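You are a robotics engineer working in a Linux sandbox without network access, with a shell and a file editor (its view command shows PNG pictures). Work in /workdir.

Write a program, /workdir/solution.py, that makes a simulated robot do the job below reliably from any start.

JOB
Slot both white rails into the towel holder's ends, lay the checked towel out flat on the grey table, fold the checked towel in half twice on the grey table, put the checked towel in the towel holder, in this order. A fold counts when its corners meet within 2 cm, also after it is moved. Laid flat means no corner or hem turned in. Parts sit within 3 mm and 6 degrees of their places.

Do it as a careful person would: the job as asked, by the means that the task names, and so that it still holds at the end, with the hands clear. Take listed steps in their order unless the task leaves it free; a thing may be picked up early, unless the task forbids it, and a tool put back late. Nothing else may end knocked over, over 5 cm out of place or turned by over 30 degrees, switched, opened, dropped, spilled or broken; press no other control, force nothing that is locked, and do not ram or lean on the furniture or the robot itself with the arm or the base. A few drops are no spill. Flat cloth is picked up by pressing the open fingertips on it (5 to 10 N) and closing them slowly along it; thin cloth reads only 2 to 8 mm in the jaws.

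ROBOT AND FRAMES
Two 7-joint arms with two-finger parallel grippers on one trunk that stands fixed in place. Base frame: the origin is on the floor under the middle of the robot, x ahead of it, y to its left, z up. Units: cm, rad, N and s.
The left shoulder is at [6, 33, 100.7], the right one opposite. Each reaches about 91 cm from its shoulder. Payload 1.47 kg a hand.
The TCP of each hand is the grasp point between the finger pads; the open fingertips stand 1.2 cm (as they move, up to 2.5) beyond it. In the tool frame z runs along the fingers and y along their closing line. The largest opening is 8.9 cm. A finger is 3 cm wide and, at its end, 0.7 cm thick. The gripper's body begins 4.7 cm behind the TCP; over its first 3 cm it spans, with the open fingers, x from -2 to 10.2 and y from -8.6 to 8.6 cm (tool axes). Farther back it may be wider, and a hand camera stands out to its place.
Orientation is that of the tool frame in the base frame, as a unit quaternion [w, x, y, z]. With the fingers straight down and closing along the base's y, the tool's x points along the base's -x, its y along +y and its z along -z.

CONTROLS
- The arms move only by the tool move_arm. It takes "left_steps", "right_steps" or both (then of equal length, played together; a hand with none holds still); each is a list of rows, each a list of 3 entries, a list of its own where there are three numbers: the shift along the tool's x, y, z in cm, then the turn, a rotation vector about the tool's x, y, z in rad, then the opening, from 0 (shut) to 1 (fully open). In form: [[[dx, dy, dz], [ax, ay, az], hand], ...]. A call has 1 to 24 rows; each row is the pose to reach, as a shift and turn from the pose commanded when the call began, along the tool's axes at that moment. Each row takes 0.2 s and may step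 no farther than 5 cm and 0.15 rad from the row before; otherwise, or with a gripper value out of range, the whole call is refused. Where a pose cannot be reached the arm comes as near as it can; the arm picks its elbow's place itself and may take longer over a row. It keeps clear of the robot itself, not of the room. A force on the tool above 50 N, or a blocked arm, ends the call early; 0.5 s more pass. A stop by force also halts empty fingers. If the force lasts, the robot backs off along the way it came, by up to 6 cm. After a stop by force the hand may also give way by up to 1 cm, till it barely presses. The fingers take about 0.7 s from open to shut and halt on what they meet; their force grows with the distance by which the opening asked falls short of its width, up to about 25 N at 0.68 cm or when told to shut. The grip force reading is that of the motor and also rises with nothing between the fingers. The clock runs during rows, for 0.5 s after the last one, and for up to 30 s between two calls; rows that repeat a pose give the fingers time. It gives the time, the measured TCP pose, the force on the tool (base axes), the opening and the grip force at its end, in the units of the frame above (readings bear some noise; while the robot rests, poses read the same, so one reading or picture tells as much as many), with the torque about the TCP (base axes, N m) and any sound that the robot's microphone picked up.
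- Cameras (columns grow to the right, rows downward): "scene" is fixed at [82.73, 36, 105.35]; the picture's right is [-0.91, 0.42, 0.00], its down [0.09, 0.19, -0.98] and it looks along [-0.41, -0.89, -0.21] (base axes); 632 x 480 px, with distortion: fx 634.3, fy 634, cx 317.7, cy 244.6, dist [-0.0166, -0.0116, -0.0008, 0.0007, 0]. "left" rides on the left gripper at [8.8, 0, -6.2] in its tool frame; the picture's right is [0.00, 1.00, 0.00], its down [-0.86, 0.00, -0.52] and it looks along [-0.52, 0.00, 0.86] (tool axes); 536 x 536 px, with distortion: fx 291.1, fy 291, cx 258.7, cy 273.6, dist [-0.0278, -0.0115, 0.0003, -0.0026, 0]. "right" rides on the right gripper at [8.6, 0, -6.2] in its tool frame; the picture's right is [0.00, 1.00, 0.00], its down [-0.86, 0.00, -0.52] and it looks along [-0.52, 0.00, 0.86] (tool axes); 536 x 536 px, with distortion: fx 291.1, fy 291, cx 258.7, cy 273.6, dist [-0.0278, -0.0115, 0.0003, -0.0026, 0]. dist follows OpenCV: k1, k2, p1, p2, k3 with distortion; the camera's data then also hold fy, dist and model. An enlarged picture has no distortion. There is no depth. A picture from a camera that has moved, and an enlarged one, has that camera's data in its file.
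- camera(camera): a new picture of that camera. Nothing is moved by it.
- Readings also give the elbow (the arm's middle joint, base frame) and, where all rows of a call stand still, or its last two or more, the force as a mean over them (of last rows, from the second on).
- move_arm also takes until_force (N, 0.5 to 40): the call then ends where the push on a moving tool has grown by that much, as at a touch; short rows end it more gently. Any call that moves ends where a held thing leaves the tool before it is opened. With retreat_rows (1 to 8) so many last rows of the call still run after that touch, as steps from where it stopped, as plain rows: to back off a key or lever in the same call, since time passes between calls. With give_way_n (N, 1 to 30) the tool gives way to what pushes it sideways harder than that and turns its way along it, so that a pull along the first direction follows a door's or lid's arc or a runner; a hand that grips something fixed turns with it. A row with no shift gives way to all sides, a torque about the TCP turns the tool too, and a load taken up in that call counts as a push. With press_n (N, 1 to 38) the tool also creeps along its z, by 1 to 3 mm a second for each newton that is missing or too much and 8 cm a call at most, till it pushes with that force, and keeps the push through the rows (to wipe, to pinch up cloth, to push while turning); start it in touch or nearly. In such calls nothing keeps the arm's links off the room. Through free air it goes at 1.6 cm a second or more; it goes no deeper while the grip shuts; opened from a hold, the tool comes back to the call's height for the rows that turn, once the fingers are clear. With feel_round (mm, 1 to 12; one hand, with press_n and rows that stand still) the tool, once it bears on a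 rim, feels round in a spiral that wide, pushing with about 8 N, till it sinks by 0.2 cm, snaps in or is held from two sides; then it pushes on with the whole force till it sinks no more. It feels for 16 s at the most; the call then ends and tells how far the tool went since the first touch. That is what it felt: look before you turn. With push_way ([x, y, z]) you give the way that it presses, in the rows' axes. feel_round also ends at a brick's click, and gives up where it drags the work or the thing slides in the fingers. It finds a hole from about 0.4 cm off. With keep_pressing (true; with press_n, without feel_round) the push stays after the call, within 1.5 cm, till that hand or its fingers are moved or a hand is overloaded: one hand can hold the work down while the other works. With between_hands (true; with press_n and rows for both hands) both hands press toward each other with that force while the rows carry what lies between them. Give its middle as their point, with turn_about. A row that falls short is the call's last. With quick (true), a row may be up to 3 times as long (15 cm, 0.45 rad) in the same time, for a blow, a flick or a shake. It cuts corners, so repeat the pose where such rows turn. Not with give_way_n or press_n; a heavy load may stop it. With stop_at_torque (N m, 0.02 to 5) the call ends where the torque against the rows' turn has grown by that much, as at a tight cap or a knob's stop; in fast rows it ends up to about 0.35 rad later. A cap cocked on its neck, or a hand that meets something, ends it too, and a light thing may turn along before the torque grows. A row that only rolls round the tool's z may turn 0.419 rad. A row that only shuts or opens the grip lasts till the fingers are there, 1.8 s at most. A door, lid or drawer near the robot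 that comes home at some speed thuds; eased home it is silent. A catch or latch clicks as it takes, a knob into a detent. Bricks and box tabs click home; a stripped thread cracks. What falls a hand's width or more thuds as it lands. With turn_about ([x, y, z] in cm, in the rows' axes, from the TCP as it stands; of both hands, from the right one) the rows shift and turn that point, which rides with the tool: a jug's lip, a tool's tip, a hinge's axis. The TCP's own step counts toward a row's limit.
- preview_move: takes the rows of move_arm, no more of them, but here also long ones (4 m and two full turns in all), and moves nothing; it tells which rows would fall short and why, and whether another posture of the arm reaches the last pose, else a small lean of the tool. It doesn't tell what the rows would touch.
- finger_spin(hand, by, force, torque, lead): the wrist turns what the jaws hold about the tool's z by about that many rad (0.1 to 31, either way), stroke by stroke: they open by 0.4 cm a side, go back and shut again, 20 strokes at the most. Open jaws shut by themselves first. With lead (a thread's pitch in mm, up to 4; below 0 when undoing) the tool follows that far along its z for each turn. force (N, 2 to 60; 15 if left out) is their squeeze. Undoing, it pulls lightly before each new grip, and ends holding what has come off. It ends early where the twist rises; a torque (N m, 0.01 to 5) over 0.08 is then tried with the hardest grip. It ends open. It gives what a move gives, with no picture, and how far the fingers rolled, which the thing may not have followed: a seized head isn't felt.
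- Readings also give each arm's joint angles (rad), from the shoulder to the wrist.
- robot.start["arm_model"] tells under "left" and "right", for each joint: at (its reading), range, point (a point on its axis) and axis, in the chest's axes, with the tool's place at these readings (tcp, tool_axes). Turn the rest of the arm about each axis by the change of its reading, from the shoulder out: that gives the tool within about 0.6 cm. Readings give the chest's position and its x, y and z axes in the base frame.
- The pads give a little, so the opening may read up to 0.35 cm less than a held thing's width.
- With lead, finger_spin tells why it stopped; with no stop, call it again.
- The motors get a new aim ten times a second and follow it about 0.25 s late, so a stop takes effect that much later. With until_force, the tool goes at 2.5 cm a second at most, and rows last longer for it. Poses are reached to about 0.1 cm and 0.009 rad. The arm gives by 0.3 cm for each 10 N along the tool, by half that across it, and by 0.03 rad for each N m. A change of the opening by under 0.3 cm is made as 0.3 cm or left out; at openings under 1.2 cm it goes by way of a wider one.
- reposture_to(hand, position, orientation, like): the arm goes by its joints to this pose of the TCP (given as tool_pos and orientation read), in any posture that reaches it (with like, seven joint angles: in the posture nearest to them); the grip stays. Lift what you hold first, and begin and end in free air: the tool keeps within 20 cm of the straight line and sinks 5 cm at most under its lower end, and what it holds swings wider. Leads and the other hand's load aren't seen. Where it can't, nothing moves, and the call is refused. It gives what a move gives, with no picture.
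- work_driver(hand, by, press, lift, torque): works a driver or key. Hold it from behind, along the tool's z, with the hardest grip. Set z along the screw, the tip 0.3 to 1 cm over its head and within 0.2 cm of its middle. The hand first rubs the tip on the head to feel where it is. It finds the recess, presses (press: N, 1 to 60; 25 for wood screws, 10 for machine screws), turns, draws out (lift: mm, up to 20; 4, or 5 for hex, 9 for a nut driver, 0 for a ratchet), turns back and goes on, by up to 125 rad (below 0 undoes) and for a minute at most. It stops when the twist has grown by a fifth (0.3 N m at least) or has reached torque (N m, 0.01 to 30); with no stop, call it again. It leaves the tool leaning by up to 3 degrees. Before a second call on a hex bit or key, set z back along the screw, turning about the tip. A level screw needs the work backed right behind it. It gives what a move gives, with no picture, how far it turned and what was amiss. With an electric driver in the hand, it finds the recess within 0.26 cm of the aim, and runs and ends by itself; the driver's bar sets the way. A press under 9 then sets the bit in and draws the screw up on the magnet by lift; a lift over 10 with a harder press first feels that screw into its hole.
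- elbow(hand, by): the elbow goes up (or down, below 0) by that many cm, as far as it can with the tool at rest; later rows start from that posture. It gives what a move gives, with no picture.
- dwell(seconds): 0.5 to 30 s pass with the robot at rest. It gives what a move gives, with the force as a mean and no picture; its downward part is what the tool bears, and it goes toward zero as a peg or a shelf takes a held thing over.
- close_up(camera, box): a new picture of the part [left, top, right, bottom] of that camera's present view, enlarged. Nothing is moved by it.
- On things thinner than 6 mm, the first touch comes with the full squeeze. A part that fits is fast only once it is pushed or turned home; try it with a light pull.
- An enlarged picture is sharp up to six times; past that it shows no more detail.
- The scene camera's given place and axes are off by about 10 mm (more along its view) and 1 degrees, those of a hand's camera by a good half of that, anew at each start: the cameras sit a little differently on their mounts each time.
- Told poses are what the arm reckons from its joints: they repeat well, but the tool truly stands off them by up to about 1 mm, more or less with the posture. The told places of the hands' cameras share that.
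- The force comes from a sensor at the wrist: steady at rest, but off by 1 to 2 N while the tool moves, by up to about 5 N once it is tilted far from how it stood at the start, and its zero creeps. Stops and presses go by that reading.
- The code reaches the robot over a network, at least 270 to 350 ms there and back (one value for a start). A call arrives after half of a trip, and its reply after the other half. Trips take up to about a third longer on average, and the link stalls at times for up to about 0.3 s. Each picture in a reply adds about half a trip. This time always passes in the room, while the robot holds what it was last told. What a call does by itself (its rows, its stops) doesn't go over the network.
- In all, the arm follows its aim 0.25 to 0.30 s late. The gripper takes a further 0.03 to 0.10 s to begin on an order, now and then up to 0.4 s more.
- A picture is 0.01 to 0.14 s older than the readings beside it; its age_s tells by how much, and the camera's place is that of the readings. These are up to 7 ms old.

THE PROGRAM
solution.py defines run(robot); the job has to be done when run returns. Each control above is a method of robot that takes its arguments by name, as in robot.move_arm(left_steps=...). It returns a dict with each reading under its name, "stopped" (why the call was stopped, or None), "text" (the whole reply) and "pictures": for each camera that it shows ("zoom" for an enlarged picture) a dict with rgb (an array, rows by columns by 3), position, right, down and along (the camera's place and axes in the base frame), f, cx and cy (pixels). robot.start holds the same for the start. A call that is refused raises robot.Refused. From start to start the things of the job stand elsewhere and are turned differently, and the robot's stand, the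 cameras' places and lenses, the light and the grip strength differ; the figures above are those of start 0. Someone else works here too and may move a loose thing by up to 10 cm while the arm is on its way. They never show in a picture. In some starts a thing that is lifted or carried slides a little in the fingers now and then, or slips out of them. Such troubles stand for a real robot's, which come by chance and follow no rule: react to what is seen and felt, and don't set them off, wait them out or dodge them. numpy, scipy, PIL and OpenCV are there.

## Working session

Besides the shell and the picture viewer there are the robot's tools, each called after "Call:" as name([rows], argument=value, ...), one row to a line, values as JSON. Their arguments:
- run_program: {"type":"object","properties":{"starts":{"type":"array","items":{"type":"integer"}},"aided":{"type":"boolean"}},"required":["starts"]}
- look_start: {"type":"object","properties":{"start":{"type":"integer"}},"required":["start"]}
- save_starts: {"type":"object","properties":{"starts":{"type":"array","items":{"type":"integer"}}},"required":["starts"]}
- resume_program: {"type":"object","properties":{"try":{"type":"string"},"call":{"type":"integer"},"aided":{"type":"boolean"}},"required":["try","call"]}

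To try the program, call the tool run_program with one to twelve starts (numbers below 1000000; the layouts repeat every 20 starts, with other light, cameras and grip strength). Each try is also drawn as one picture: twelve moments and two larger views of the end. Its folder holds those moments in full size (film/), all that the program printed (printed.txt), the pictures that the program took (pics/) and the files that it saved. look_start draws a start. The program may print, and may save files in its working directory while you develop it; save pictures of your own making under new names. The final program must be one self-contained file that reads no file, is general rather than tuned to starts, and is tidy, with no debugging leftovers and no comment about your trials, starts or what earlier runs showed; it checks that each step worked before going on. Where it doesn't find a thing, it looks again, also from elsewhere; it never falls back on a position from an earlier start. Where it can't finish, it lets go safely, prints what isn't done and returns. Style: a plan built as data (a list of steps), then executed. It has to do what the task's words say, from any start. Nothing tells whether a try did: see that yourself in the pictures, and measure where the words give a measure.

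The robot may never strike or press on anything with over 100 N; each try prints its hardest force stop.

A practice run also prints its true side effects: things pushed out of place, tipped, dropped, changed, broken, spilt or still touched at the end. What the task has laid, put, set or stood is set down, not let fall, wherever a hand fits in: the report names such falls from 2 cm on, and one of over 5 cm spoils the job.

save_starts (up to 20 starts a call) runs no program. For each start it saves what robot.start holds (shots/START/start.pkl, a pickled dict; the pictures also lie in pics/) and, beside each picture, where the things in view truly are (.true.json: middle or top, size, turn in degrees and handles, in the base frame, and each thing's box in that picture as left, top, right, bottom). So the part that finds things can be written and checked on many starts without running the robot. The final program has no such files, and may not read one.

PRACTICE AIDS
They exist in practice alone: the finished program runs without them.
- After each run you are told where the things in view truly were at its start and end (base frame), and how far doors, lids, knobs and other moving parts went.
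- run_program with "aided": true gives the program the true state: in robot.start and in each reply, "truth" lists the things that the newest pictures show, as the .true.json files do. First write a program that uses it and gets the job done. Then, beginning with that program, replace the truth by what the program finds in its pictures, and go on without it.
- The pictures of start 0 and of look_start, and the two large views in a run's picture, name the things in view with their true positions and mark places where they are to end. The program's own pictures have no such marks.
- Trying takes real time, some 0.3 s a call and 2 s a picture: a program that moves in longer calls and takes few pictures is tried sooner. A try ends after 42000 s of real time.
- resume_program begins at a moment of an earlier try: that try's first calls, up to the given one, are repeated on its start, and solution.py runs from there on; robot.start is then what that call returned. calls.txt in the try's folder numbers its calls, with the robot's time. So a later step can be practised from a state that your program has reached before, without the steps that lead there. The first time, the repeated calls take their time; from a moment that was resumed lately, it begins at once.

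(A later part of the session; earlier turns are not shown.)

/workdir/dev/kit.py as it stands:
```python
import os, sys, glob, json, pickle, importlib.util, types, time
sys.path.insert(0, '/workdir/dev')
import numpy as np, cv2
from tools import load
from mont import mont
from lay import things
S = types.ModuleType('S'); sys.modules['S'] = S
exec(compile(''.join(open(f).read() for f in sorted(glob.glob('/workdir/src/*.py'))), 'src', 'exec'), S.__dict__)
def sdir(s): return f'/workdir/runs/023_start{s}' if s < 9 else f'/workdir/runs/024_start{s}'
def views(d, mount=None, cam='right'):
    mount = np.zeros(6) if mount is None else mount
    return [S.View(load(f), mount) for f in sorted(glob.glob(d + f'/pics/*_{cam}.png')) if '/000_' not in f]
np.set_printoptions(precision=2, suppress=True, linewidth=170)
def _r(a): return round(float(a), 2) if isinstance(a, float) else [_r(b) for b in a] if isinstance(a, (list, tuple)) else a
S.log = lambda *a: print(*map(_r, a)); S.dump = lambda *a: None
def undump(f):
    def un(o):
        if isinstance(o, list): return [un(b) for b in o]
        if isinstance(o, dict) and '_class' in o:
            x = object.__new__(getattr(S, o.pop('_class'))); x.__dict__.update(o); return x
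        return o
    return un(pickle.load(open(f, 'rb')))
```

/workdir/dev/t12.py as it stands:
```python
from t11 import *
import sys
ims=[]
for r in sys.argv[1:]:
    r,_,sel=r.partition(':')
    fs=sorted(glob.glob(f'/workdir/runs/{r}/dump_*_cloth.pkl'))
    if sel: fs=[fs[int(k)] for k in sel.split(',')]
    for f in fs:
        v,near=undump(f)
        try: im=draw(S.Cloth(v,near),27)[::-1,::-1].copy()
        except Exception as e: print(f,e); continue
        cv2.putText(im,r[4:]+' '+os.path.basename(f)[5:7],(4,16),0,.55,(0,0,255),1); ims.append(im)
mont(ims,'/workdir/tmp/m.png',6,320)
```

View /workdir/tmp/m.png

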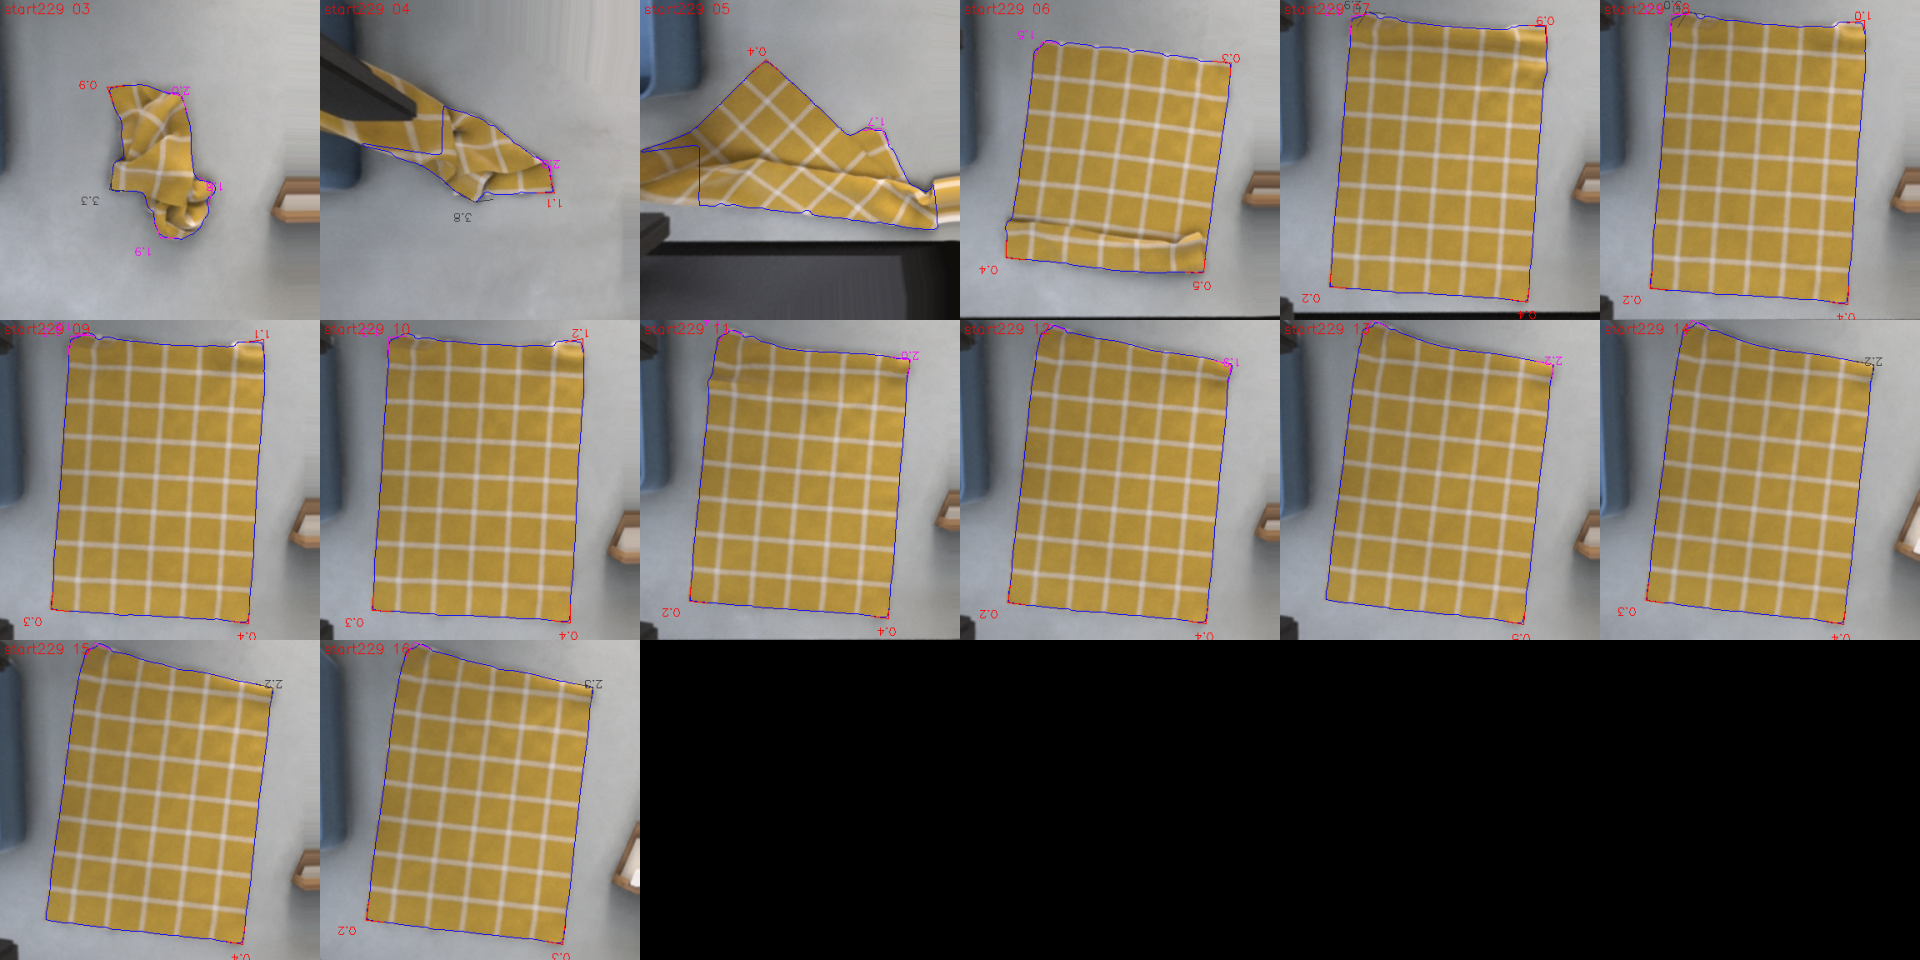

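```bash
cd /workdir; for s in 238 239; do echo == $s; grep -v "^spot\|moved" runs/078_start$s/log.txt | sed -n '/find room/,$p' | cut -c1-200; done
```

```text
== 238
STEP find room on the table 116.7
STEP take the towel by a corner 124.4
cloth [ 52.33 -10.32] 290.63 [0.9, 2.0, 2.0, 2.1]
grip left 2.09 [61.44 -4.42] 1.92 2.49
pinch [['left', array([61.65, -4.64, 74.15]), 0.39, 8.0, array([ 0.  , -0.01])]]
STEP take the opposite corner 150.3
   TRUTH [[-11.7, -19.5, 0.5], [4.8, -7.1, 1.0], [1.9, 13.3, 26.8], [5.0, 13.2, 0.1]] [52.6   0.08] 0.23 103.5 pairs [36.7 33.  20.6 26.9 44.2 20.3]
tail [ 40.77 -19.87] 1.91 34.4
grip right 3.93 [ 38.44 -15.57] 3.98 4.41
pinch [['right', array([ 38.64, -15.44,  74.2 ]), 0.48, 7.7, array([0.01, 0.  ])]]
STEP take it by a hem 192.2
taut 51.88 [ 0.1 -1.8  0.3] [-0.4  2.  -0.5]
   TRUTH [[-4.4, -19.0, 0.1], [5.2, -9.4, 0.1], [-8.8, 23.4, 9.8], [7.9, 5.1, 0.2]] [41.15 -7.65] 0.34 86.4 pairs [26.9 37.  13.5 26.5 43.6 14.7]
flaps [[array([1.5, 6.7]), 0.36], [array([-2.1, -7.7]), 0.38]]
grip right 1.02 [45.28 -0.54] 3.79 3.14
pinch [['right', array([45.47, -0.38, 74.2 ]), 0.45, 8.4, array([0.01, 0.  ])]]
taut 25.35 [ 0.  -2.2 -0.2] [-0.3  2.6 -0.5]
STEP lay it down by that hem 243.0
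STEP lay the towel flat 267.4
cloth [49.5  -9.25] 1286.25 [0.3, 0.5, 1.0, 1.4]
   TRUTH [[19.5, -13.3, 0.9], [12.7, 19.0, 0.1], [-18.4, 12.1, 0.5], [-13.9, -17.8, 0.3]] [52.07 -8.2 ] 0.81 77.4 pairs [33.7 31.9 33.  30.2 45.6 45.4]
flat? [36.42 32.77 41.63 33.09] 1.09 [0.46, 0.92, 1.09, 0.28] [ 65.28  10.64  29.44   4.13  30.86 -28.61  71.92 -21.77]
hem? [ 71.93 -21.53] 0.27 0.11 26.85 33.07
relay [68.59 -5.27] 0.19 {'left': 1.7, 'right': 1.7} -7.83
pinch [['left', array([61.89,  8.46, 74.13]), 0.45, 7.1, array([ 0.01, -0.  ])], ['right', array([ 67.56, -20.52,  74.19]), 0.36, 7.2, array([0.  , 0.01])]]
   TRUTH [[23.3, -14.6, 0.3], [20.6, 17.6, 0.1], [-23.2, 15.0, 0.1], [-20.8, -18.0, 0.1]] [48.65 -9.35] 0.92 76.5 pairs [44.1 43.9 32.4 33.2 55.1 54.7]
cloth [49.43 -9.27] 1521.98 [0.3, 0.4, 0.7, 0.8]
   TRUTH [[23.9, -14.7, 0.6], [22.2, 17.7, 0.1], [-24.3, 15.1, 0.1], [-21.9, -18.0, 0.1]] [49.77 -9.38] 0.96 75.9 pairs [45.9 46.6 32.4 33.2 56.7 56.7]
flat? [45.64 33.31 45.36 33.09] 0.83 [0.28, 0.54, 0.19, 0.19] [ 71.05   8.53  25.48   6.02  27.94 -27.2   73.21 -24.48]
smooth [72.8  -8.06] 0.06 27.93 4.78 [-1.0, 3.65]
dragged [['right', array([73.03, -4.27, 74.32]), array([-1.4, -0.2,  5.4]), array([0.28, 0.02])]]
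cloth [51.   -9.08] 1532.09 [0.3, 0.4, 0.7, 0.8]
   TRUTH [[24.2, -14.4, 0.4], [22.9, 17.1, 0.2], [-24.6, 15.1, 0.1], [-22.4, -17.7, 0.1]] [51.53 -9.18] 0.97 75.7 pairs [46.7 47.5 31.5 32.9 57.  57.1]
flat? [46.19 33.03 45.84 33.09] 1.09 [0.51, 0.54, 0.23, 0.61] [ 73.05   8.6   26.92   6.19  29.07 -26.76  74.85 -24.44]
smooth [74.81 -7.92] 0.05 27.73 2.76 [-1.3, 0.09]
dragged [['right', array([75.32, -7.72, 74.44]), array([-1. , -0.1,  5. ]), array([0.51, 0.03])]]
cloth [53.25 -8.9 ] 1535.35 [0.3, 0.4, 0.8, 0.8]
   TRUTH [[24.2, -14.5, 0.5], [22.8, 17.1, 0.1], [-24.6, 15.2, 0.1], [-22.5, -17.7, 0.1]] [53.77 -8.97] 0.97 75.7 pairs [46.8 47.4 31.6 33.  57.1 57.1]
flat? [46.16 33.01 45.97 33.17] 1.1 [0.47, 0.5, 0.22, 0.6] [ 75.27   8.77  29.17   6.43  31.24 -26.51  77.16 -24.34]
smooth [77.08 -7.78] 0.05 27.79 0.49 [-1.27, 0.01]
dragged [['right', array([77.68, -7.73, 74.52]), array([-0.9, -0.3,  3.9]), array([0.67, 0.03])]]
cloth [55.77 -8.73] 1535.35 [0.3, 0.4, 0.8, 0.8]
   TRUTH [[24.2, -14.6, 0.5], [23.0, 17.0, 0.1], [-24.6, 15.2, 0.1], [-22.5, -17.6, 0.1]] [56.25 -8.8 ] 0.97 75.7 pairs [46.8 47.5 31.6 32.9 57.1 57.2]
flat? [46.21 32.97 45.92 33.21] 1.05 [0.49, 0.48, 0.2, 0.6] [ 77.88   8.9   31.73   6.64  33.7  -26.27  79.58 -24.27]
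hem? [79.39  8.4 ] 0.77 0.19 16.35 33.51
hem? [ 80.68 -23.64] 0.78 0.32 27.0 32.89
relay [78.53 -7.16] 0.08 {'left': 1.7, 'right': 1.7} 1.49
dragged [['left', array([58.37,  3.69, 74.06]), array([1.2, 1.7, 7.6]), array([0.01, 0.  ])], ['right', array([ 60.14, -21.09,  74.07]), array([1.8, 0.3, 6.5]), array([0.01, 0.  ])]]
cloth [54.11 -8.89] 1432.56 [0.3, 0.3, 0.4, 0.4]
   TRUTH [[22.1, -15.6, 0.6], [20.5, 17.8, 0.1], [-22.4, 15.3, 0.1], [-20.2, -17.5, 0.1]] [53.95 -8.9 ] 0.91 76.0 pairs [42.4 42.9 33.4 32.9 54.2 53.9]
flat? [42.88 33.09 42.8  33.36] 0.53 [0.25, 0.53, 0.25, 0.39] [ 74.48   8.63  31.65   6.74  33.72 -26.28  76.49 -24.67]
hem? [ 76.22 -24.6 ] 0.33 0.12 26.7 33.54
relay [75.52 -8.01] 0.05 {'left': 1.7, 'right': 1.7} -0.71
pinch [['left', array([70.88,  6.51, 74.16]), 0.48, 6.3, array([ 0.01, -0.01])], ['right', array([ 72.47, -23.06,  74.07]), 0.39, 7.7, array([0.02, 0.  ])]]
   TRUTH [[23.1, -15.1, 0.1], [20.8, 17.9, 0.1], [-23.2, 15.2, 0.1], [-20.9, -17.9, 0.1]] [48.65 -9.07] 0.92 76.5 pairs [44.1 44.1 33.1 33.2 55.3 55. ]
cloth [49.49 -8.97] 1529.07 [0.3, 0.4, 0.5, 0.7]
   TRUTH [[24.0, -14.8, 0.5], [22.4, 17.6, 0.1], [-24.4, 15.2, 0.1], [-22.1, -18.0, 0.1]] [49.88 -9.05] 0.97 75.7 pairs [46.2 46.9 32.3 33.2 56.9 56.9]
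flat? [45.9  33.28 45.49 33.14] 0.7 [0.44, 0.54, 0.21, 0.36] [ 71.34   8.84  25.51   6.33  27.84 -26.88  73.26 -24.25]
smooth [72.97 -7.67] 0.06 27.99 4.58 [-1.07, 0.08]
dragged [['right', array([73.66, -7.41, 74.28]), array([-0.2, -0.3,  3.9]), array([0.4 , 0.03])]]
cloth [51.56 -8.81] 1532.45 [0.3, 0.4, 0.7, 0.8]
   TRUTH [[24.4, -14.4, 0.5], [22.7, 17.2, 0.1], [-24.6, 15.0, 0.1], [-22.4, -17.8, 0.1]] [52.12 -8.85] 0.97 75.7 pairs [46.9 47.4 31.7 33.  57.2 57.1]
flat? [46.1  33.02 45.87 33.14] 1.04 [0.55, 0.47, 0.21, 0.49] [ 73.46   9.04  27.44   6.34  29.71 -26.6   75.51 -24.04]
smooth [75.41 -7.53] 0.06 27.82 2.13 [-1.46, 0.11]
dragged [['right', array([76.19, -7.21, 74.36]), array([-1.2, -0.3,  5.3]), array([0.55, 0.04])]]
cloth [54.39 -8.56] 1531.54 [0.3, 0.4, 0.7, 0.8]
   TRUTH [[24.3, -14.5, 0.4], [22.7, 17.3, 0.1], [-24.7, 15.0, 0.1], [-22.4, -17.8, 0.1]] [54.88 -8.6 ] 0.97 75.7 pairs [46.8 47.5 31.8 32.9 57.2 57.1]
flat? [46.13 32.94 45.84 33.19] 1.01 [0.59, 0.48, 0.17, 0.54] [ 76.3    9.31  30.25   6.53  32.52 -26.33  78.29 -23.82]
smooth [78.15 -7.16] 0.06 27.79 -0.62 [-1.38, -0.07]
dragged [['right', array([78.9 , -7.04, 74.44]), array([-1.1, -0.5,  4.9]), array([0.74, 0.04])]]
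cloth [57.04 -8.32] 1530.33 [0.3, 0.4, 0.7, 0.8]
   TRUTH [[24.3, -14.5, 0.4], [22.7, 17.3, 0.1], [-24.7, 15.1, 0.1], [-22.4, -17.8, 0.1]] [57.58 -8.38] 0.97 75.7 pairs [46.8 47.5 31.8 33.  57.2 57.1]
flat? [46.07 32.93 45.84 33.18] 1.04 [0.57, 0.46, 0.25, 0.52] [ 78.93   9.52  32.94   6.8   35.15 -26.06  80.93 -23.6 ]
hem? [80.31  9.  ] 0.72 0.27 21.3 33.08
relay [79.54 -7.6 ] 0.0 {'left': 1.7, 'right': 1.7} 3.53
dragged [['left', array([57.91,  4.72, 74.09]), array([1. , 1.2, 6.6]), array([0.01, 0.  ])], ['right', array([ 58.01, -20.05,  74.03]), array([ 1.9, -0.4,  6.7]), array([0.01, 0.  ])]]
cloth [54.24 -8.22] 1363.61 [0.2, 0.4, 0.4, 0.4]
   TRUTH [[21.3, -15.2, 0.5], [19.1, 18.1, 0.1], [-21.6, 15.0, 0.1], [-18.8, -17.9, 0.1]] [54.1 -8.3] 0.86 75.8 pairs [40.2 40.8 33.4 33.  52.5 52.3]
flat? [40.87 33.22 40.4  33.46] 0.55 [0.42, 0.55, 0.18, 0.33] [ 73.35   9.76  32.58   6.99  35.32 -26.12  75.65 -23.62]
hem? [73.18  9.69] 0.38 0.11 26.85 33.45
relay [74.51 -6.85] 0.07 {'left': 1.7, 'right': 1.7} -2.29
pinch [['left', array([69.5 ,  7.59, 74.14]), 0.17, 7.1, array([ 0.01, -0.  ])], ['right', array([ 71.63, -21.95,  74.11]), 0.39, 7.4, array([0.01, 0.  ])]]
   TRUTH [[23.2, -14.1, 0.1], [20.3, 14.8, 0.1], [-23.0, 16.1, 0.1], [-20.7, -16.9, 0.1]] [ 48.45 -10.03] 0.93 75.9 pairs [44.  43.3 29.  33.1 55.2 51.8]
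cloth [49.41 -8.97] 1512.39 [0.2, 0.4, 0.6, 2.0]
   TRUTH [[24.2, -14.3, 0.5], [20.3, 15.0, 0.1], [-23.4, 16.2, 0.1], [-21.3, -16.9, 0.1]] [49.15 -9.8 ] 0.95 75.7 pairs [45.6 43.7 29.6 33.2 56.5 52.4]
flat? [45.13 33.48 45.47 32.87] 2.5 [2.5, 0.69, 0.19, 0.3] [ 70.93   8.37  25.82   6.85  27.86 -26.57  73.28 -24.41]
smooth [71.97 -8.24] 0.1 27.52 5.62 [-0.5, -6.88]
dragged [['left', array([75.39,  6.14, 74.27]), array([-2.2,  1.1,  6. ]), array([0.14, 0.  ])], ['right', array([ 78.29, -21.62,  74.1 ]), array([-1.9, -0.2,  6.8]), array([0.14, 0.01])]]
cloth [54.25 -7.84] 1537.37 [0.2, 0.4, 0.5, 1.9]
   TRUTH [[24.7, -15.0, 0.5], [21.0, 14.4, 0.1], [-23.2, 16.8, 0.1], [-22.4, -16.2, 0.1]] [54.05 -8.45] 0.97 75.8 pairs [47.1 44.2 29.5 33.1 57.4 53.1]
flat? [45.56 33.35 46.69 32.96] 2.36 [2.36, 0.6, 0.17, 0.5] [ 76.45   8.9   30.89   8.71  31.6  -24.64  78.28 -24.01]
smooth [77.37 -7.73] 0.09 27.64 0.19 [-0.62, -6.87]
dragged [['left', array([78.47,  6.37, 74.32]), array([-2.1,  0.7,  5. ]), array([0.27, 0.02])], ['right', array([ 80.98, -21.51,  74.16]), array([-0.9, -0.1,  6.6]), array([0.28, 0.03])]]
cloth [57.06 -7.41] 1539.27 [0.2, 0.3, 0.5, 2.0]
   TRUTH [[24.6, -15.2, 0.5], [21.1, 14.1, 0.1], [-23.0, 17.1, 0.1], [-22.6, -16.0, 0.1]] [56.83 -8.  ] 0.97 75.7 pairs [47.2 44.2 29.5 33.1 57.5 53.1]
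flat? [45.55 33.32 46.71 33.05] 2.32 [2.32, 0.54, 0.23, 0.43] [ 79.39   9.19  33.84   9.33  34.23 -23.99  80.93 -23.82]
smooth [80.21 -7.53] 0.08 27.66 -2.65 [-0.73, -6.79]
dragged [['left', array([81.48,  6.5 , 74.42]), array([-2.1,  1. ,  4.8]), array([0.43, 0.03])], ['right', array([ 83.84, -21.26,  74.22]), array([-0.8, -0.1,  4.9]), array([0.42, 0.03])]]
TROUBLE Trouble('the towel does not come to lie flat')
== 239
STEP find room on the table 128.8
STEP take the towel by a corner 138.7
cloth [52.36 -5.27] 290.88 [0.9, 1.8, 1.8, 2.0]
grip left 2.01 [62.9  -0.34] 3.24 3.8
pinch [['left', array([63.1 , -0.45, 74.14]), 0.24, 6.6, array([ 0., -0.])]]
STEP take the opposite corner 159.6
   TRUTH [[-12.3, -19.5, 0.1], [-2.4, -1.2, 0.1], [7.5, 10.7, 26.4], [7.2, 10.1, 0.1]] [51.9  12.03] 0.25 103.6 pairs [35.4 30.5 20.8 26.3 44.7 14.8]
tail [39.62 -7.45] 0.68 34.32
grip right 1.42 [37.95 -2.98] 3.85 4.49
pinch [['right', array([38.01, -2.85, 74.11]), 0.53, 6.5, array([0.  , 0.01])]]
STEP take it by a hem 200.4
taut 51.98 [-0.3 -1.  -0.2] [0.3 1.1 0.2]
   TRUTH [[-6.8, -17.2, 0.5], [-1.0, -11.6, 0.1], [-3.8, 21.0, 9.5], [11.7, 7.8, 0.2]] [41.55  7.1 ] 0.44 86.7 pairs [31.1 34.   8.1 22.3 39.4 23.2]
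flaps [[array([ 4.2, 13.5]), 0.37], [array([ -5.3, -11.5]), 1.9]]
grip right 1.42 [49.53 12.82] 2.53 2.01
pinch [['right', array([49.67, 12.93, 74.11]), 0.4, 6.7, array([ 0.01, -0.  ])]]
taut 25.45 [-0.9 -2.3 -0.4] [ 0.3  2.1 -0.1]
STEP lay it down by that hem 249.7
STEP lay the towel flat 273.4
cloth [47.19  1.52] 1228.7 [0.6, 1.5, 2.0, 2.2]
   TRUTH [[15.2, -17.0, 0.1], [12.6, 12.5, 0.1], [-13.5, 15.2, 0.2], [-14.5, -10.8, 0.2]] [49.65  0.67] 0.78 77.4 pairs [30.3 26.2 29.6 26.  43.1 35.7]
flat? [37.02 31.93 38.31 32.9 ] 2.51 [2.51, 0.09, 0.71, 0.68] [ 66.45  16.57  29.51  18.96  27.16 -12.88  65.32 -16.31]
hem? [ 65.22 -16.31] 0.58 0.13 26.85 33.66
relay [66.04  0.27] -0.06 {'left': 4.4, 'right': 1.7} -10.26
pinch [['left', array([62.95, 12.59, 74.25]), 0.68, 6.6, array([ 0.01, -0.01])], ['right', array([ 61.24, -14.29,  74.03]), 0.0, 6.9, array([0.01, 0.01])]]
cloth [48.53  1.08] 1222.73 [0.4, 1.8, 2.2, 2.8]
   TRUTH [[15.2, -17.2, 0.5], [11.9, 12.0, 0.1], [-13.1, 15.7, 0.2], [-14.2, -10.4, 0.2]] [50.95  0.02] 0.77 77.4 pairs [30.2 25.3 29.4 26.1 43.4 34.4]
flat? [36.6  32.24 38.24 32.77] 2.35 [2.35, 0.05, 1.0, 0.43] [ 67.47  15.74  31.02  19.07  28.7  -13.08  66.74 -17.02]
hem? [ 66.53 -17.03] 0.37 0.11 26.85 33.59
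relay [67.34 -0.45] -0.06 {'left': 4.4, 'right': 1.7} -8.79
pinch [['left', array([64.39, 11.88, 74.26]), 0.68, 7.1, array([ 0.01, -0.  ])], ['right', array([ 62.46, -15.16,  74.06]), 0.0, 7.3, array([ 0.01, -0.  ])]]
cloth [49.45  0.9 ] 1208.95 [0.3, 2.0, 2.4, 2.9]
   TRUTH [[14.4, -17.3, 0.6], [12.4, 12.7, 0.1], [-12.8, 15.4, 0.2], [-14.1, -10.8, 0.2]] [52.08  0.2 ] 0.76 77.4 pairs [29.2 25.3 30.1 26.2 42.5 35.4]
flat? [35.75 32.4  37.99 32.82] 2.42 [2.42, 0.09, 0.98, 0.92] [ 67.99  15.72  32.38  18.87  29.75 -13.42  67.57 -17.1 ]
hem? [ 66.92 -16.74] 0.34 0.19 26.7 33.21
relay [68.06 -0.18] -0.06 {'left': 4.4, 'right': 1.7} -8.25
pinch [['left', array([64.83, 12.16, 74.21]), 0.6, 7.1, array([0.01, 0.  ])], ['right', array([ 63.15, -14.8 ,  74.14]), 0.43, 6.9, array([0.01, 0.  ])]]
   TRUTH [[20.6, -18.3, 0.1], [21.1, 10.6, 1.2], [-18.5, 20.2, 0.3], [-23.0, -12.4, 0.3]] [48.75  1.93] 0.9 76.6 pairs [44.  40.8 28.9 32.9 54.9 49.7]
cloth [50.05  2.65] 1493.38 [0.3, 0.4, 0.8, 2.0]
   TRUTH [[22.4, -17.9, 0.1], [20.8, 10.0, 0.6], [-19.3, 20.2, 0.3], [-23.8, -12.4, 0.3]] [49.52  1.88] 0.94 76.2 pairs [46.5 41.4 28.  32.9 56.5 49.9]
flat? [44.63 33.54 45.11 32.71] 1.85 [1.85, 0.4, 0.6, 0.75] [ 74.13  16.    29.94  22.27  25.91 -11.03  70.69 -16.52]
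smooth [72.52 -0.47] -0.05 28.06 4.99 [-1.06, -6.8]
dragged [['right', array([72.73, -7.35, 74.28]), array([ 0. , -0.2,  4.8]), array([ 0.33, -0.02])]]
cloth [50.87  2.42] 1510.83 [0.3, 0.3, 0.8, 2.3]
   TRUTH [[23.0, -17.7, 0.1], [20.7, 10.1, 0.5], [-19.7, 20.1, 0.3], [-23.9, -12.4, 0.3]] [50.23  1.62] 0.95 75.7 pairs [47.2 41.6 27.9 32.8 57.  50. ]
flat? [45.08 33.32 46.36 32.5 ] 1.95 [1.95, 0.39, 0.56, 0.84] [ 74.86  15.83  30.19  21.91  26.46 -11.2   72.51 -16.58]
smooth [73.5  -0.68] -0.02 27.89 4.0 [-0.61, -6.75]
dragged [['left', array([77.12, 13.08, 74.22]), array([-1.6, -0.1,  6.1]), array([ 0.1 , -0.01])], ['right', array([ 76.42, -14.67,  74.09]), array([-0.6, -0.5,  6.5]), array([ 0.1, -0. ])]]
cloth [54.38  2.24] 1524.64 [0.3, 0.4, 1.1, 2.0]
   TRUTH [[23.0, -17.6, 0.1], [21.1, 9.6, 0.1], [-20.0, 20.4, 0.3], [-24.1, -12.4, 0.3]] [53.8   1.25] 0.96 75.6 pairs [47.4 42.5 27.3 33.1 57.3 50.3]
flat? [45.89 33.73 46.23 32.14] 2.31 [2.31, 0.49, 0.6, 0.59] [ 78.97  15.39  33.55  21.87  29.91 -11.67  75.87 -16.59]
smooth [77.29 -1.07] -0.04 27.81 0.19 [-0.9, -6.52]
dragged [['right', array([77.89, -7.51, 74.42]), array([-1.7, -0.4,  5.5]), array([ 0.62, -0.02])]]
cloth [56.28  1.74] 1519.37 [0.3, 0.4, 0.7, 2.1]
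   TRUTH [[23.6, -16.9, 0.1], [20.6, 10.5, 0.2], [-20.5, 19.5, 0.3], [-23.6, -13.1, 0.3]] [55.62  0.8 ] 0.96 75.6 pairs [47.4 42.1 27.6 32.7 57.2 50.1]
flat? [45.51 33.22 46.29 32.63] 2.28 [2.28, 0.4, 0.55, 0.66] [ 80.08  15.94  34.8   20.46  32.22 -12.66  78.33 -16.64]
hem? [ 79.34 -16.03] 0.66 0.3 16.8 32.93
TROUBLE Trouble("the towel's far hem does not lie open")
```

```bash
cd /workdir/dev; cat t11.py; python3 t12.py 078_start238:3,4,5,6,8,9,10,11 078_start239 && echo ok; cd ..; for s in 220 221 223 227 228 230 231 233 235; do echo == $s; grep -v "^spot\|moved" runs/078_start$s/log.txt | sed -n '/STEP lay the towel flat/,/STEP pinch its middle/p' | grep "TRUTH\|smooth\|relay\|STEP" | cut -c1-170; done
```

```text
from kit import *
def draw(c,half=18,sc=1):
    ch=c.chart; t=c.tones; g=np.exp(t[...,2])*170; im=np.stack([g/np.exp(t[...,1]),g,g*np.exp(t[...,0])],-1).clip(0,255).astype(np.uint8).copy()
    P=lambda p:tuple(np.int32(ch.pixel(p)).tolist())
    cv2.polylines(im,[np.int32(ch.pixel(c.outline))],True,(255,0,0),1)
    for k in c.corners():
        col=(0,0,255) if k.flaw<1.2 else (255,0,255) if k.flaw<2.2 else (60,60,60)
        for e in k.edges: cv2.line(im,P(k.tip),P(k.tip+3*e),col,1)
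        cv2.putText(im,'%.1f'%k.flaw,P(k.tip-2*k.inward),0,.45,col,1)
    x,y=P(c.centre); h=int(half/ch.cell); im=cv2.copyMakeBorder(im,h,h,h,h,0)
    return im[y:y+2*h,x:x+2*h].copy()
if __name__=='__main__':
  ims=[];tb=[]
  for s in list(range(12))+list(range(13,20)):
    v=views(sdir(s))[-1]; T=things(s); t=time.time(); c=S.Cloth(v,(50,-10)); ks=c.corners()
    true=np.array(T['checked towel']['own_corners'][2][:2])
    H=T['towel holder']; tab=S.Table([v],c.centre,S.holder_at(H['centre'],np.radians(H['yaw']+90)))
    print(s,[round(k.flaw,1) for k in ks[:3]],ks[0].tip-true,'edge',tab.edge-(T['grey table_top']['top'][0]-39),round(time.time()-t,1))
    ims.append(draw(c))
    im=np.stack([np.clip(tab._to_anything*25,0,255),np.clip(tab._to_anything*25,0,255),np.clip(tab._to_tall*25,0,255)],-1).astype(np.uint8); tb.append(im)
  mont(ims[:5]+tb,'/workdir/tmp/m.png',8,230)
ok
== 220
STEP lay the towel flat 556.8
   TRUTH [[13.7, -17.6, 0.6], [11.9, 15.4, 0.1], [-12.8, 15.3, 0.3], [-12.7, -13.2, 0.2]] [ 50.03 -11.72] 0.66 78.2 pairs [26.8 24.7 33.1 28.5 42.2 37.7]
relay [ 63.24 -12.68] 0.03 {'left': 1.7, 'right': 1.7} -9.43
   TRUTH [[23.0, -14.8, 0.1], [20.7, 17.6, 0.1], [-23.0, 15.2, -1.2], [-20.7, -17.9, -0.1]] [ 48.8  -10.68] 0.92 76.6 pairs [43.8 43.8 32.5 33.2 54.9 54.5]
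   TRUTH [[24.0, -14.6, 0.1], [22.4, 17.2, 0.1], [-24.4, 15.2, -1.2], [-22.1, -17.9, -0.1]] [ 50.18 -10.73] 0.96 75.7 pairs [46.2 46.9 31.8 33.2 56.9 56.7]
smooth [73.1 -9.6] 0.06 27.87 8.5 [-1.49, 3.57]
   TRUTH [[24.5, -14.8, 0.2], [23.0, 16.8, 0.1], [-24.7, 15.6, 0.1], [-22.6, -17.6, 0.1]] [57.85 -9.85] 0.98 75.7 pairs [47.2 47.7 31.6 33.3 57.8 57.2]
smooth [81.42 -8.96] 0.05 28.02 0.15 [-1.72, 0.08]
   TRUTH [[24.2, -15.0, 0.2], [22.9, 17.0, 0.1], [-24.7, 15.6, 0.1], [-22.6, -17.6, 0.1]] [60.55 -9.75] 0.98 75.7 pairs [46.9 47.6 31.9 33.2 57.6 57.1]
smooth [84.01 -8.9 ] 0.04 27.84 -2.43 [-1.28, 3.55]
   TRUTH [[24.0, -15.1, 0.1], [23.2, 16.5, 0.1], [-24.5, 15.9, 0.1], [-22.7, -17.3, 0.1]] [63.  -9.5] 0.97 75.7 pairs [46.8 47.7 31.6 33.2 57.6 57. ]
relay [85.36 -9.77] -0.0 {'left': 1.7, 'right': 4.4} 9.79
   TRUTH [[17.4, -15.9, 0.2], [16.4, 17.4, 0.1], [-18.5, 15.8, 0.1], [-15.5, -17.4, 0.1]] [55.85 -9.43] 0.73 77.1 pairs [32.9 34.9 33.3 33.3 47.9 47.2]
relay [73.24 -8.65] 0.03 {'left': 1.7, 'right': 1.7} -2.29
   TRUTH [[23.0, -15.3, 0.1], [20.8, 17.7, 0.1], [-22.9, 15.4, -1.2], [-20.8, -17.7, -0.2]] [ 48.73 -10.47] 0.92 76.2 pairs [43.9 43.8 33.1 33.2 55.2 54.6]
   TRUTH [[23.6, -15.1, 0.1], [22.7, 17.3, 0.1], [-24.2, 15.4, -1.3], [-22.2, -17.7, -0.2]] [ 50.08 -10.53] 0.96 75.7 pairs [45.9 47.  32.4 33.2 56.7 56.9]
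smooth [73.37 -9.33] 0.04 27.84 8.21 [-1.15, 3.51]
   TRUTH [[24.2, -15.6, 0.2], [23.3, 16.8, 0.1], [-24.4, 16.0, 0.1], [-23.1, -17.3, 0.1]] [57.6  -9.62] 0.98 75.8 pairs [47.3 47.7 32.4 33.3 58.  57.6]
STEP pinch its middle 838.8
== 221
STEP lay the towel flat 266.9
   TRUTH [[14.1, -17.2, 0.4], [14.1, 15.5, 0.1], [-13.1, 17.5, 0.5], [-15.1, -15.8, 0.3]] [ 48.1 -18. ] 0.74 77.0 pairs [29.2 27.3 32.7 33.4 44.1 42.8]
relay [ 62.2  -18.72] 0.0 {'left': 1.7, 'right': 1.7} -6.71
   TRUTH [[13.2, -17.4, 0.1], [14.0, 15.3, 0.1], [-12.8, 17.6, 0.1], [-14.5, -15.6, 0.3]] [ 49.38 -18.23] 0.72 76.2 pairs [27.8 26.9 32.7 33.2 43.6 42. ]
relay [ 63.16 -19.78] 0.02 {'left': 1.7, 'right': 4.4} -5.51
   TRUTH [[22.2, -16.3, 0.1], [21.7, 16.1, 0.1], [-22.0, 16.8, 0.1], [-21.8, -16.7, 0.2]] [ 45.42 -14.52] 0.94 76.1 pairs [44.  43.7 32.4 33.5 55.2 54.5]
   TRUTH [[23.2, -16.5, 0.1], [23.0, 16.3, 0.1], [-23.2, 16.9, 0.1], [-22.9, -16.6, 0.2]] [ 46.55 -14.57] 0.98 75.3 pairs [46.1 46.1 32.8 33.5 57.1 56.5]
smooth [ 69.5  -14.87] 0.01 28.03 3.02 [-0.32, -10.58]
   TRUTH [[23.8, -16.6, 0.1], [23.8, 16.2, 0.1], [-23.8, 16.8, 0.1], [-23.7, -16.6, 0.2]] [ 48.82 -14.65] 1.0 74.9 pairs [47.5 47.6 32.8 33.4 58.1 57.7]
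STEP pinch its middle 402.2
== 223
STEP lay the towel flat 272.9
   TRUTH [[13.3, -18.9, 0.3], [16.6, 14.2, 0.3], [-13.4, 18.2, 0.3], [-16.6, -13.5, 0.3]] [48.78 -8.3 ] 0.77 76.7 pairs [30.4 30.3 33.3 31.9 45.7 43.2]
relay [ 64.27 -10.65] -0.09 {'left': 1.7, 'right': 1.7} -8.06
   TRUTH [[20.8, -18.3, 0.1], [23.1, 14.5, 0.1], [-20.7, 18.4, 0.1], [-23.1, -14.7, 0.5]] [44.73 -6.93] 0.93 77.2 pairs [44.  44.  32.9 33.2 55.4 54.7]
   TRUTH [[21.6, -18.2, 0.2], [24.6, 14.2, 0.2], [-21.8, 18.6, 0.1], [-24.2, -14.6, 0.5]] [45.85 -7.05] 0.96 76.3 pairs [45.9 46.6 32.4 33.2 56.8 56.6]
smooth [69.08 -8.84] -0.09 27.97 4.48 [-1.19, -3.52]
   TRUTH [[22.5, -17.7, 0.3], [24.6, 14.0, 0.2], [-22.4, 18.3, 0.1], [-24.6, -14.7, 0.5]] [47.32 -7.12] 0.97 75.7 pairs [47.2 47.2 31.8 33.1 57.6 57. ]
STEP pinch its middle 368.1
== 227
STEP lay the towel flat 299.7
   TRUTH [[11.2, -17.9, 0.1], [11.2, 15.2, 0.1], [-11.2, 16.0, 0.5], [-11.0, -13.2, 0.2]] [52.55 -8.47] 0.68 77.6 pairs [22.7 22.4 33.1 29.2 40.6 36. ]
relay [ 64.14 -10.33] 0.0 {'left': 1.7, 'right': 1.7} -9.46
   TRUTH [[18.9, -16.7, 0.1], [18.8, 16.1, 0.1], [-19.0, 16.8, -6.5], [-18.6, -16.2, -6.7]] [51.83 -7.5 ] 0.8 76.7 pairs [38.1 38.4 32.8 33.  51.  49.9]
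   TRUTH [[19.7, -16.5, 0.1], [20.5, 15.7, 0.1], [-20.3, 16.9, -6.5], [-19.9, -16.1, -6.7]] [53.  -7.6] 0.84 75.8 pairs [40.2 41.3 32.2 33.  52.5 51.9]
smooth [73.11 -8.15] -0.02 28.01 10.49 [-0.99, -7.0]
   TRUTH [[23.4, -16.9, 0.1], [24.1, 15.4, 0.1], [-23.4, 17.3, 0.1], [-24.2, -15.8, 0.1]] [59.57 -7.4 ] 0.98 75.7 pairs [47.6 47.5 32.3 33.1 58.  57.5]
STEP pinch its middle 400.3
== 228
STEP lay the towel flat 298.1
   TRUTH [[6.1, -20.3, 0.1], [13.2, 12.3, 0.1], [-7.9, 16.8, 0.3], [-11.5, -8.7, 0.2]] [53.05  6.83] 0.6 79.5 pairs [21.1 21.5 33.3 25.8 39.7 32.3]
relay [63.09  2.69] -0.2 {'left': 1.7, 'right': 4.4} -12.48
   TRUTH [[16.4, -20.7, 0.1], [23.3, 11.5, 0.1], [-19.5, 20.8, -0.6], [-20.2, -11.7, -7.0]] [51.65  8.47] 0.84 76.6 pairs [38.4 43.8 32.9 33.1 54.9 49.7]
   TRUTH [[17.1, -20.8, 0.1], [24.6, 11.1, 0.1], [-20.5, 21.0, -0.7], [-21.2, -11.4, -7.0]] [52.7   8.25] 0.88 75.9 pairs [40.  46.2 32.8 33.1 56.2 51.6]
smooth [73.49  3.95] -0.23 28.0 13.0 [-0.83, 7.07]
   TRUTH [[19.1, -21.6, 0.1], [26.8, 10.6, 0.1], [-19.2, 21.8, 0.1], [-26.6, -10.6, 0.7]] [62.75  6.15] 1.0 74.7 pairs [47.  47.4 33.1 33.2 57.9 57.6]
STEP pinch its middle 397.4
== 230
STEP lay the towel flat 264.3
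   TRUTH [[13.8, -17.4, 1.8], [13.8, 15.1, 0.1], [-14.2, 16.8, 0.1], [-13.5, -14.6, 0.2]] [ 49.07 -13.52] 0.74 76.5 pairs [27.5 28.1 32.5 31.4 44.2 40.3]
relay [ 63.54 -15.17] 0.02 {'left': 1.7, 'right': 1.7} -7.73
   TRUTH [[22.0, -16.7, 0.1], [22.0, 16.0, 0.1], [-22.1, 16.9, 0.1], [-21.9, -16.2, 0.7]] [ 45.7 -12.7] 0.94 76.1 pairs [43.9 44.1 32.7 33.1 55.4 54.4]
   TRUTH [[23.0, -16.7, 0.1], [23.1, 16.1, 0.1], [-23.2, 16.9, 0.1], [-23.0, -16.2, 0.7]] [ 46.77 -12.68] 0.98 75.1 pairs [46.  46.3 32.8 33.1 57.1 56.3]
STEP pinch its middle 333.1
== 231
STEP lay the towel flat 268.9
   TRUTH [[11.5, -16.8, 0.1], [9.6, 15.8, 0.1], [-12.8, 16.6, 0.7], [-8.4, -15.5, 0.3]] [ 50.48 -20.85] 0.63 77.8 pairs [19.9 22.4 32.8 32.4 41.3 36.2]
relay [ 61.26 -21.22] 0.04 {'left': 1.7, 'right': 1.7} -6.34
   TRUTH [[20.7, -15.0, 0.1], [18.4, 17.3, 0.1], [-19.3, 14.8, -6.2], [-19.7, -17.1, -4.4]] [ 46.23 -20.4 ] 0.81 77.3 pairs [40.7 38.3 32.4 32.  50.3 51.5]
   TRUTH [[22.5, -14.7, 0.5], [19.5, 17.1, 0.1], [-20.8, 14.7, -6.3], [-21.2, -17.2, -4.4]] [ 47.75 -20.33] 0.85 76.7 pairs [44.  40.9 31.9 32.  52.7 53.5]
smooth [ 68.5  -20.01] 0.09 28.09 13.15 [-1.68, 0.25]
   TRUTH [[25.1, -14.1, 0.1], [22.3, 17.6, 0.1], [-25.1, 14.6, 0.4], [-22.4, -18.2, 0.3]] [ 57.97 -19.73] 0.97 76.4 pairs [47.7 47.5 31.8 32.9 57.8 57.3]
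smooth [ 81.42 -18.31] 0.08 27.87 0.13 [-2.07, 0.06]
   TRUTH [[25.0, -14.4, 0.1], [22.4, 17.5, 0.1], [-24.9, 14.7, 0.4], [-22.4, -17.9, 0.3]] [ 60.42 -19.52] 0.97 75.7 pairs [47.5 47.4 32.  32.7 57.8 57.1]
smooth [ 83.83 -18.24] 0.08 27.9 -2.27 [-1.5, 0.0]
   TRUTH [[24.9, -14.4, 0.1], [22.3, 17.6, 0.1], [-25.0, 14.7, 0.4], [-22.4, -17.9, 0.3]] [ 63.25 -19.3 ] 0.98 75.7 pairs [47.4 47.4 32.1 32.7 57.8 57.1]
relay [ 85.59 -18.48] 0.04 {'left': 1.7, 'right': 1.7} 12.9
   TRUTH [[17.1, -15.3, 0.1], [14.4, 18.0, 0.1], [-17.8, 14.8, 0.4], [-13.6, -17.6, 0.3]] [ 54.12 -19.82] 0.67 77.3 pairs [30.8 32.4 33.4 32.7 46.1 45.3]
relay [ 69.95 -18.62] 0.09 {'left': 1.7, 'right': 1.7} -1.15
   TRUTH [[20.5, -16.2, 0.2], [19.7, 16.3, 0.1], [-20.1, 16.5, -3.0], [-20.0, -16.5, -2.0]] [ 46.43 -19.45] 0.84 76.0 pairs [40.6 39.9 32.4 33.  52.2 51.5]
   TRUTH [[21.6, -15.8, 0.1], [20.7, 16.7, 0.1], [-21.1, 16.0, -3.0], [-21.1, -16.9, -1.0]] [ 47.53 -19.4 ] 0.88 76.0 pairs [42.7 41.9 32.5 33.  53.3 53.6]
smooth [ 68.56 -18.53] 0.02 27.9 12.98 [-0.6, 7.03]
   TRUTH [[23.9, -16.5, 0.1], [23.5, 16.2, 0.1], [-23.9, 16.6, 0.3], [-23.7, -16.5, 0.3]] [ 57.65 -18.65] 1.0 75.7 pairs [47.6 47.4 32.7 33.1 58.1 57.4]
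STEP pinch its middle 556.5
== 233
STEP lay the towel flat 374.5
   TRUTH [[11.5, -17.4, 0.2], [10.4, 15.8, 0.1], [-13.4, 16.3, 0.8], [-8.5, -14.8, 0.2]] [ 46.25 -23.73] 0.64 76.6 pairs [20.3 23.7 33.2 31.5 41.9 36. ]
relay [ 57.66 -24.58] 0.04 {'left': 1.7, 'right': 1.7} -6.95
   TRUTH [[19.9, -16.1, 0.1], [20.2, 16.8, 0.3], [-20.9, 16.4, 0.1], [-19.1, -17.2, 0.1]] [ 41.52 -23.15] 0.86 77.0 pairs [39.  41.1 32.8 33.6 52.2 51.9]
   TRUTH [[20.8, -16.6, 0.1], [21.3, 16.5, 0.1], [-21.6, 16.8, 0.1], [-20.4, -16.8, 0.1]] [ 42.73 -23.02] 0.88 77.2 pairs [41.2 42.9 33.1 33.6 54.  53.4]
smooth [ 64.18 -22.48] -0.01 28.0 4.42 [-0.29, 3.43]
   TRUTH [[23.2, -16.5, 0.2], [23.4, 16.5, 0.1], [-23.8, 16.8, 0.1], [-22.6, -16.8, 0.1]] [ 44.95 -23.  ] 0.97 75.1 pairs [45.8 47.2 33.  33.6 57.6 56.8]
smooth [ 68.6  -22.51] -0.0 27.98 -0.0 [-0.11, -0.15]
   TRUTH [[23.4, -16.9, 0.1], [23.8, 16.3, 0.1], [-23.6, 16.9, 0.1], [-23.5, -16.4, 0.1]] [ 47.65 -22.83] 1.0 74.8 pairs [47.  47.4 33.2 33.3 58.  57.5]
STEP pinch its middle 500.6
== 235
STEP lay the towel flat 409.6
   TRUTH [[-11.4, -13.9, 0.1], [-15.8, 12.4, 0.1], [12.6, 16.8, 0.1], [14.7, -15.4, 1.4]] [46.42 -9.23] 0.62 78.3 pairs [26.2 28.7 26.7 32.3 39.  41.3]
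relay [61.33 -8.84] 0.13 {'left': 1.7, 'right': 4.4} -13.95
   TRUTH [[-21.8, -16.4, 0.6], [-21.9, 16.8, 0.8], [22.0, 16.0, 0.1], [21.7, -16.4, 0.5]] [46.6  -9.25] 0.93 76.1 pairs [43.5 43.9 33.1 32.5 54.5 54.8]
   TRUTH [[-22.9, -16.4, 0.6], [-23.0, 16.7, 0.9], [23.1, 16.2, 0.1], [22.7, -16.6, 0.6]] [47.67 -9.23] 0.98 75.1 pairs [45.6 46.1 33.1 32.8 56.4 56.5]
smooth [70.81 -9.26] -0.01 27.89 5.79 [-0.1, 10.43]
   TRUTH [[-23.7, -16.2, 0.7], [-23.5, 16.8, 0.8], [23.8, 16.0, 0.1], [23.2, -16.6, 0.5]] [52.85 -9.25] 1.0 74.9 pairs [46.9 47.3 32.9 32.7 57.4 57.4]
STEP pinch its middle 513.2
```

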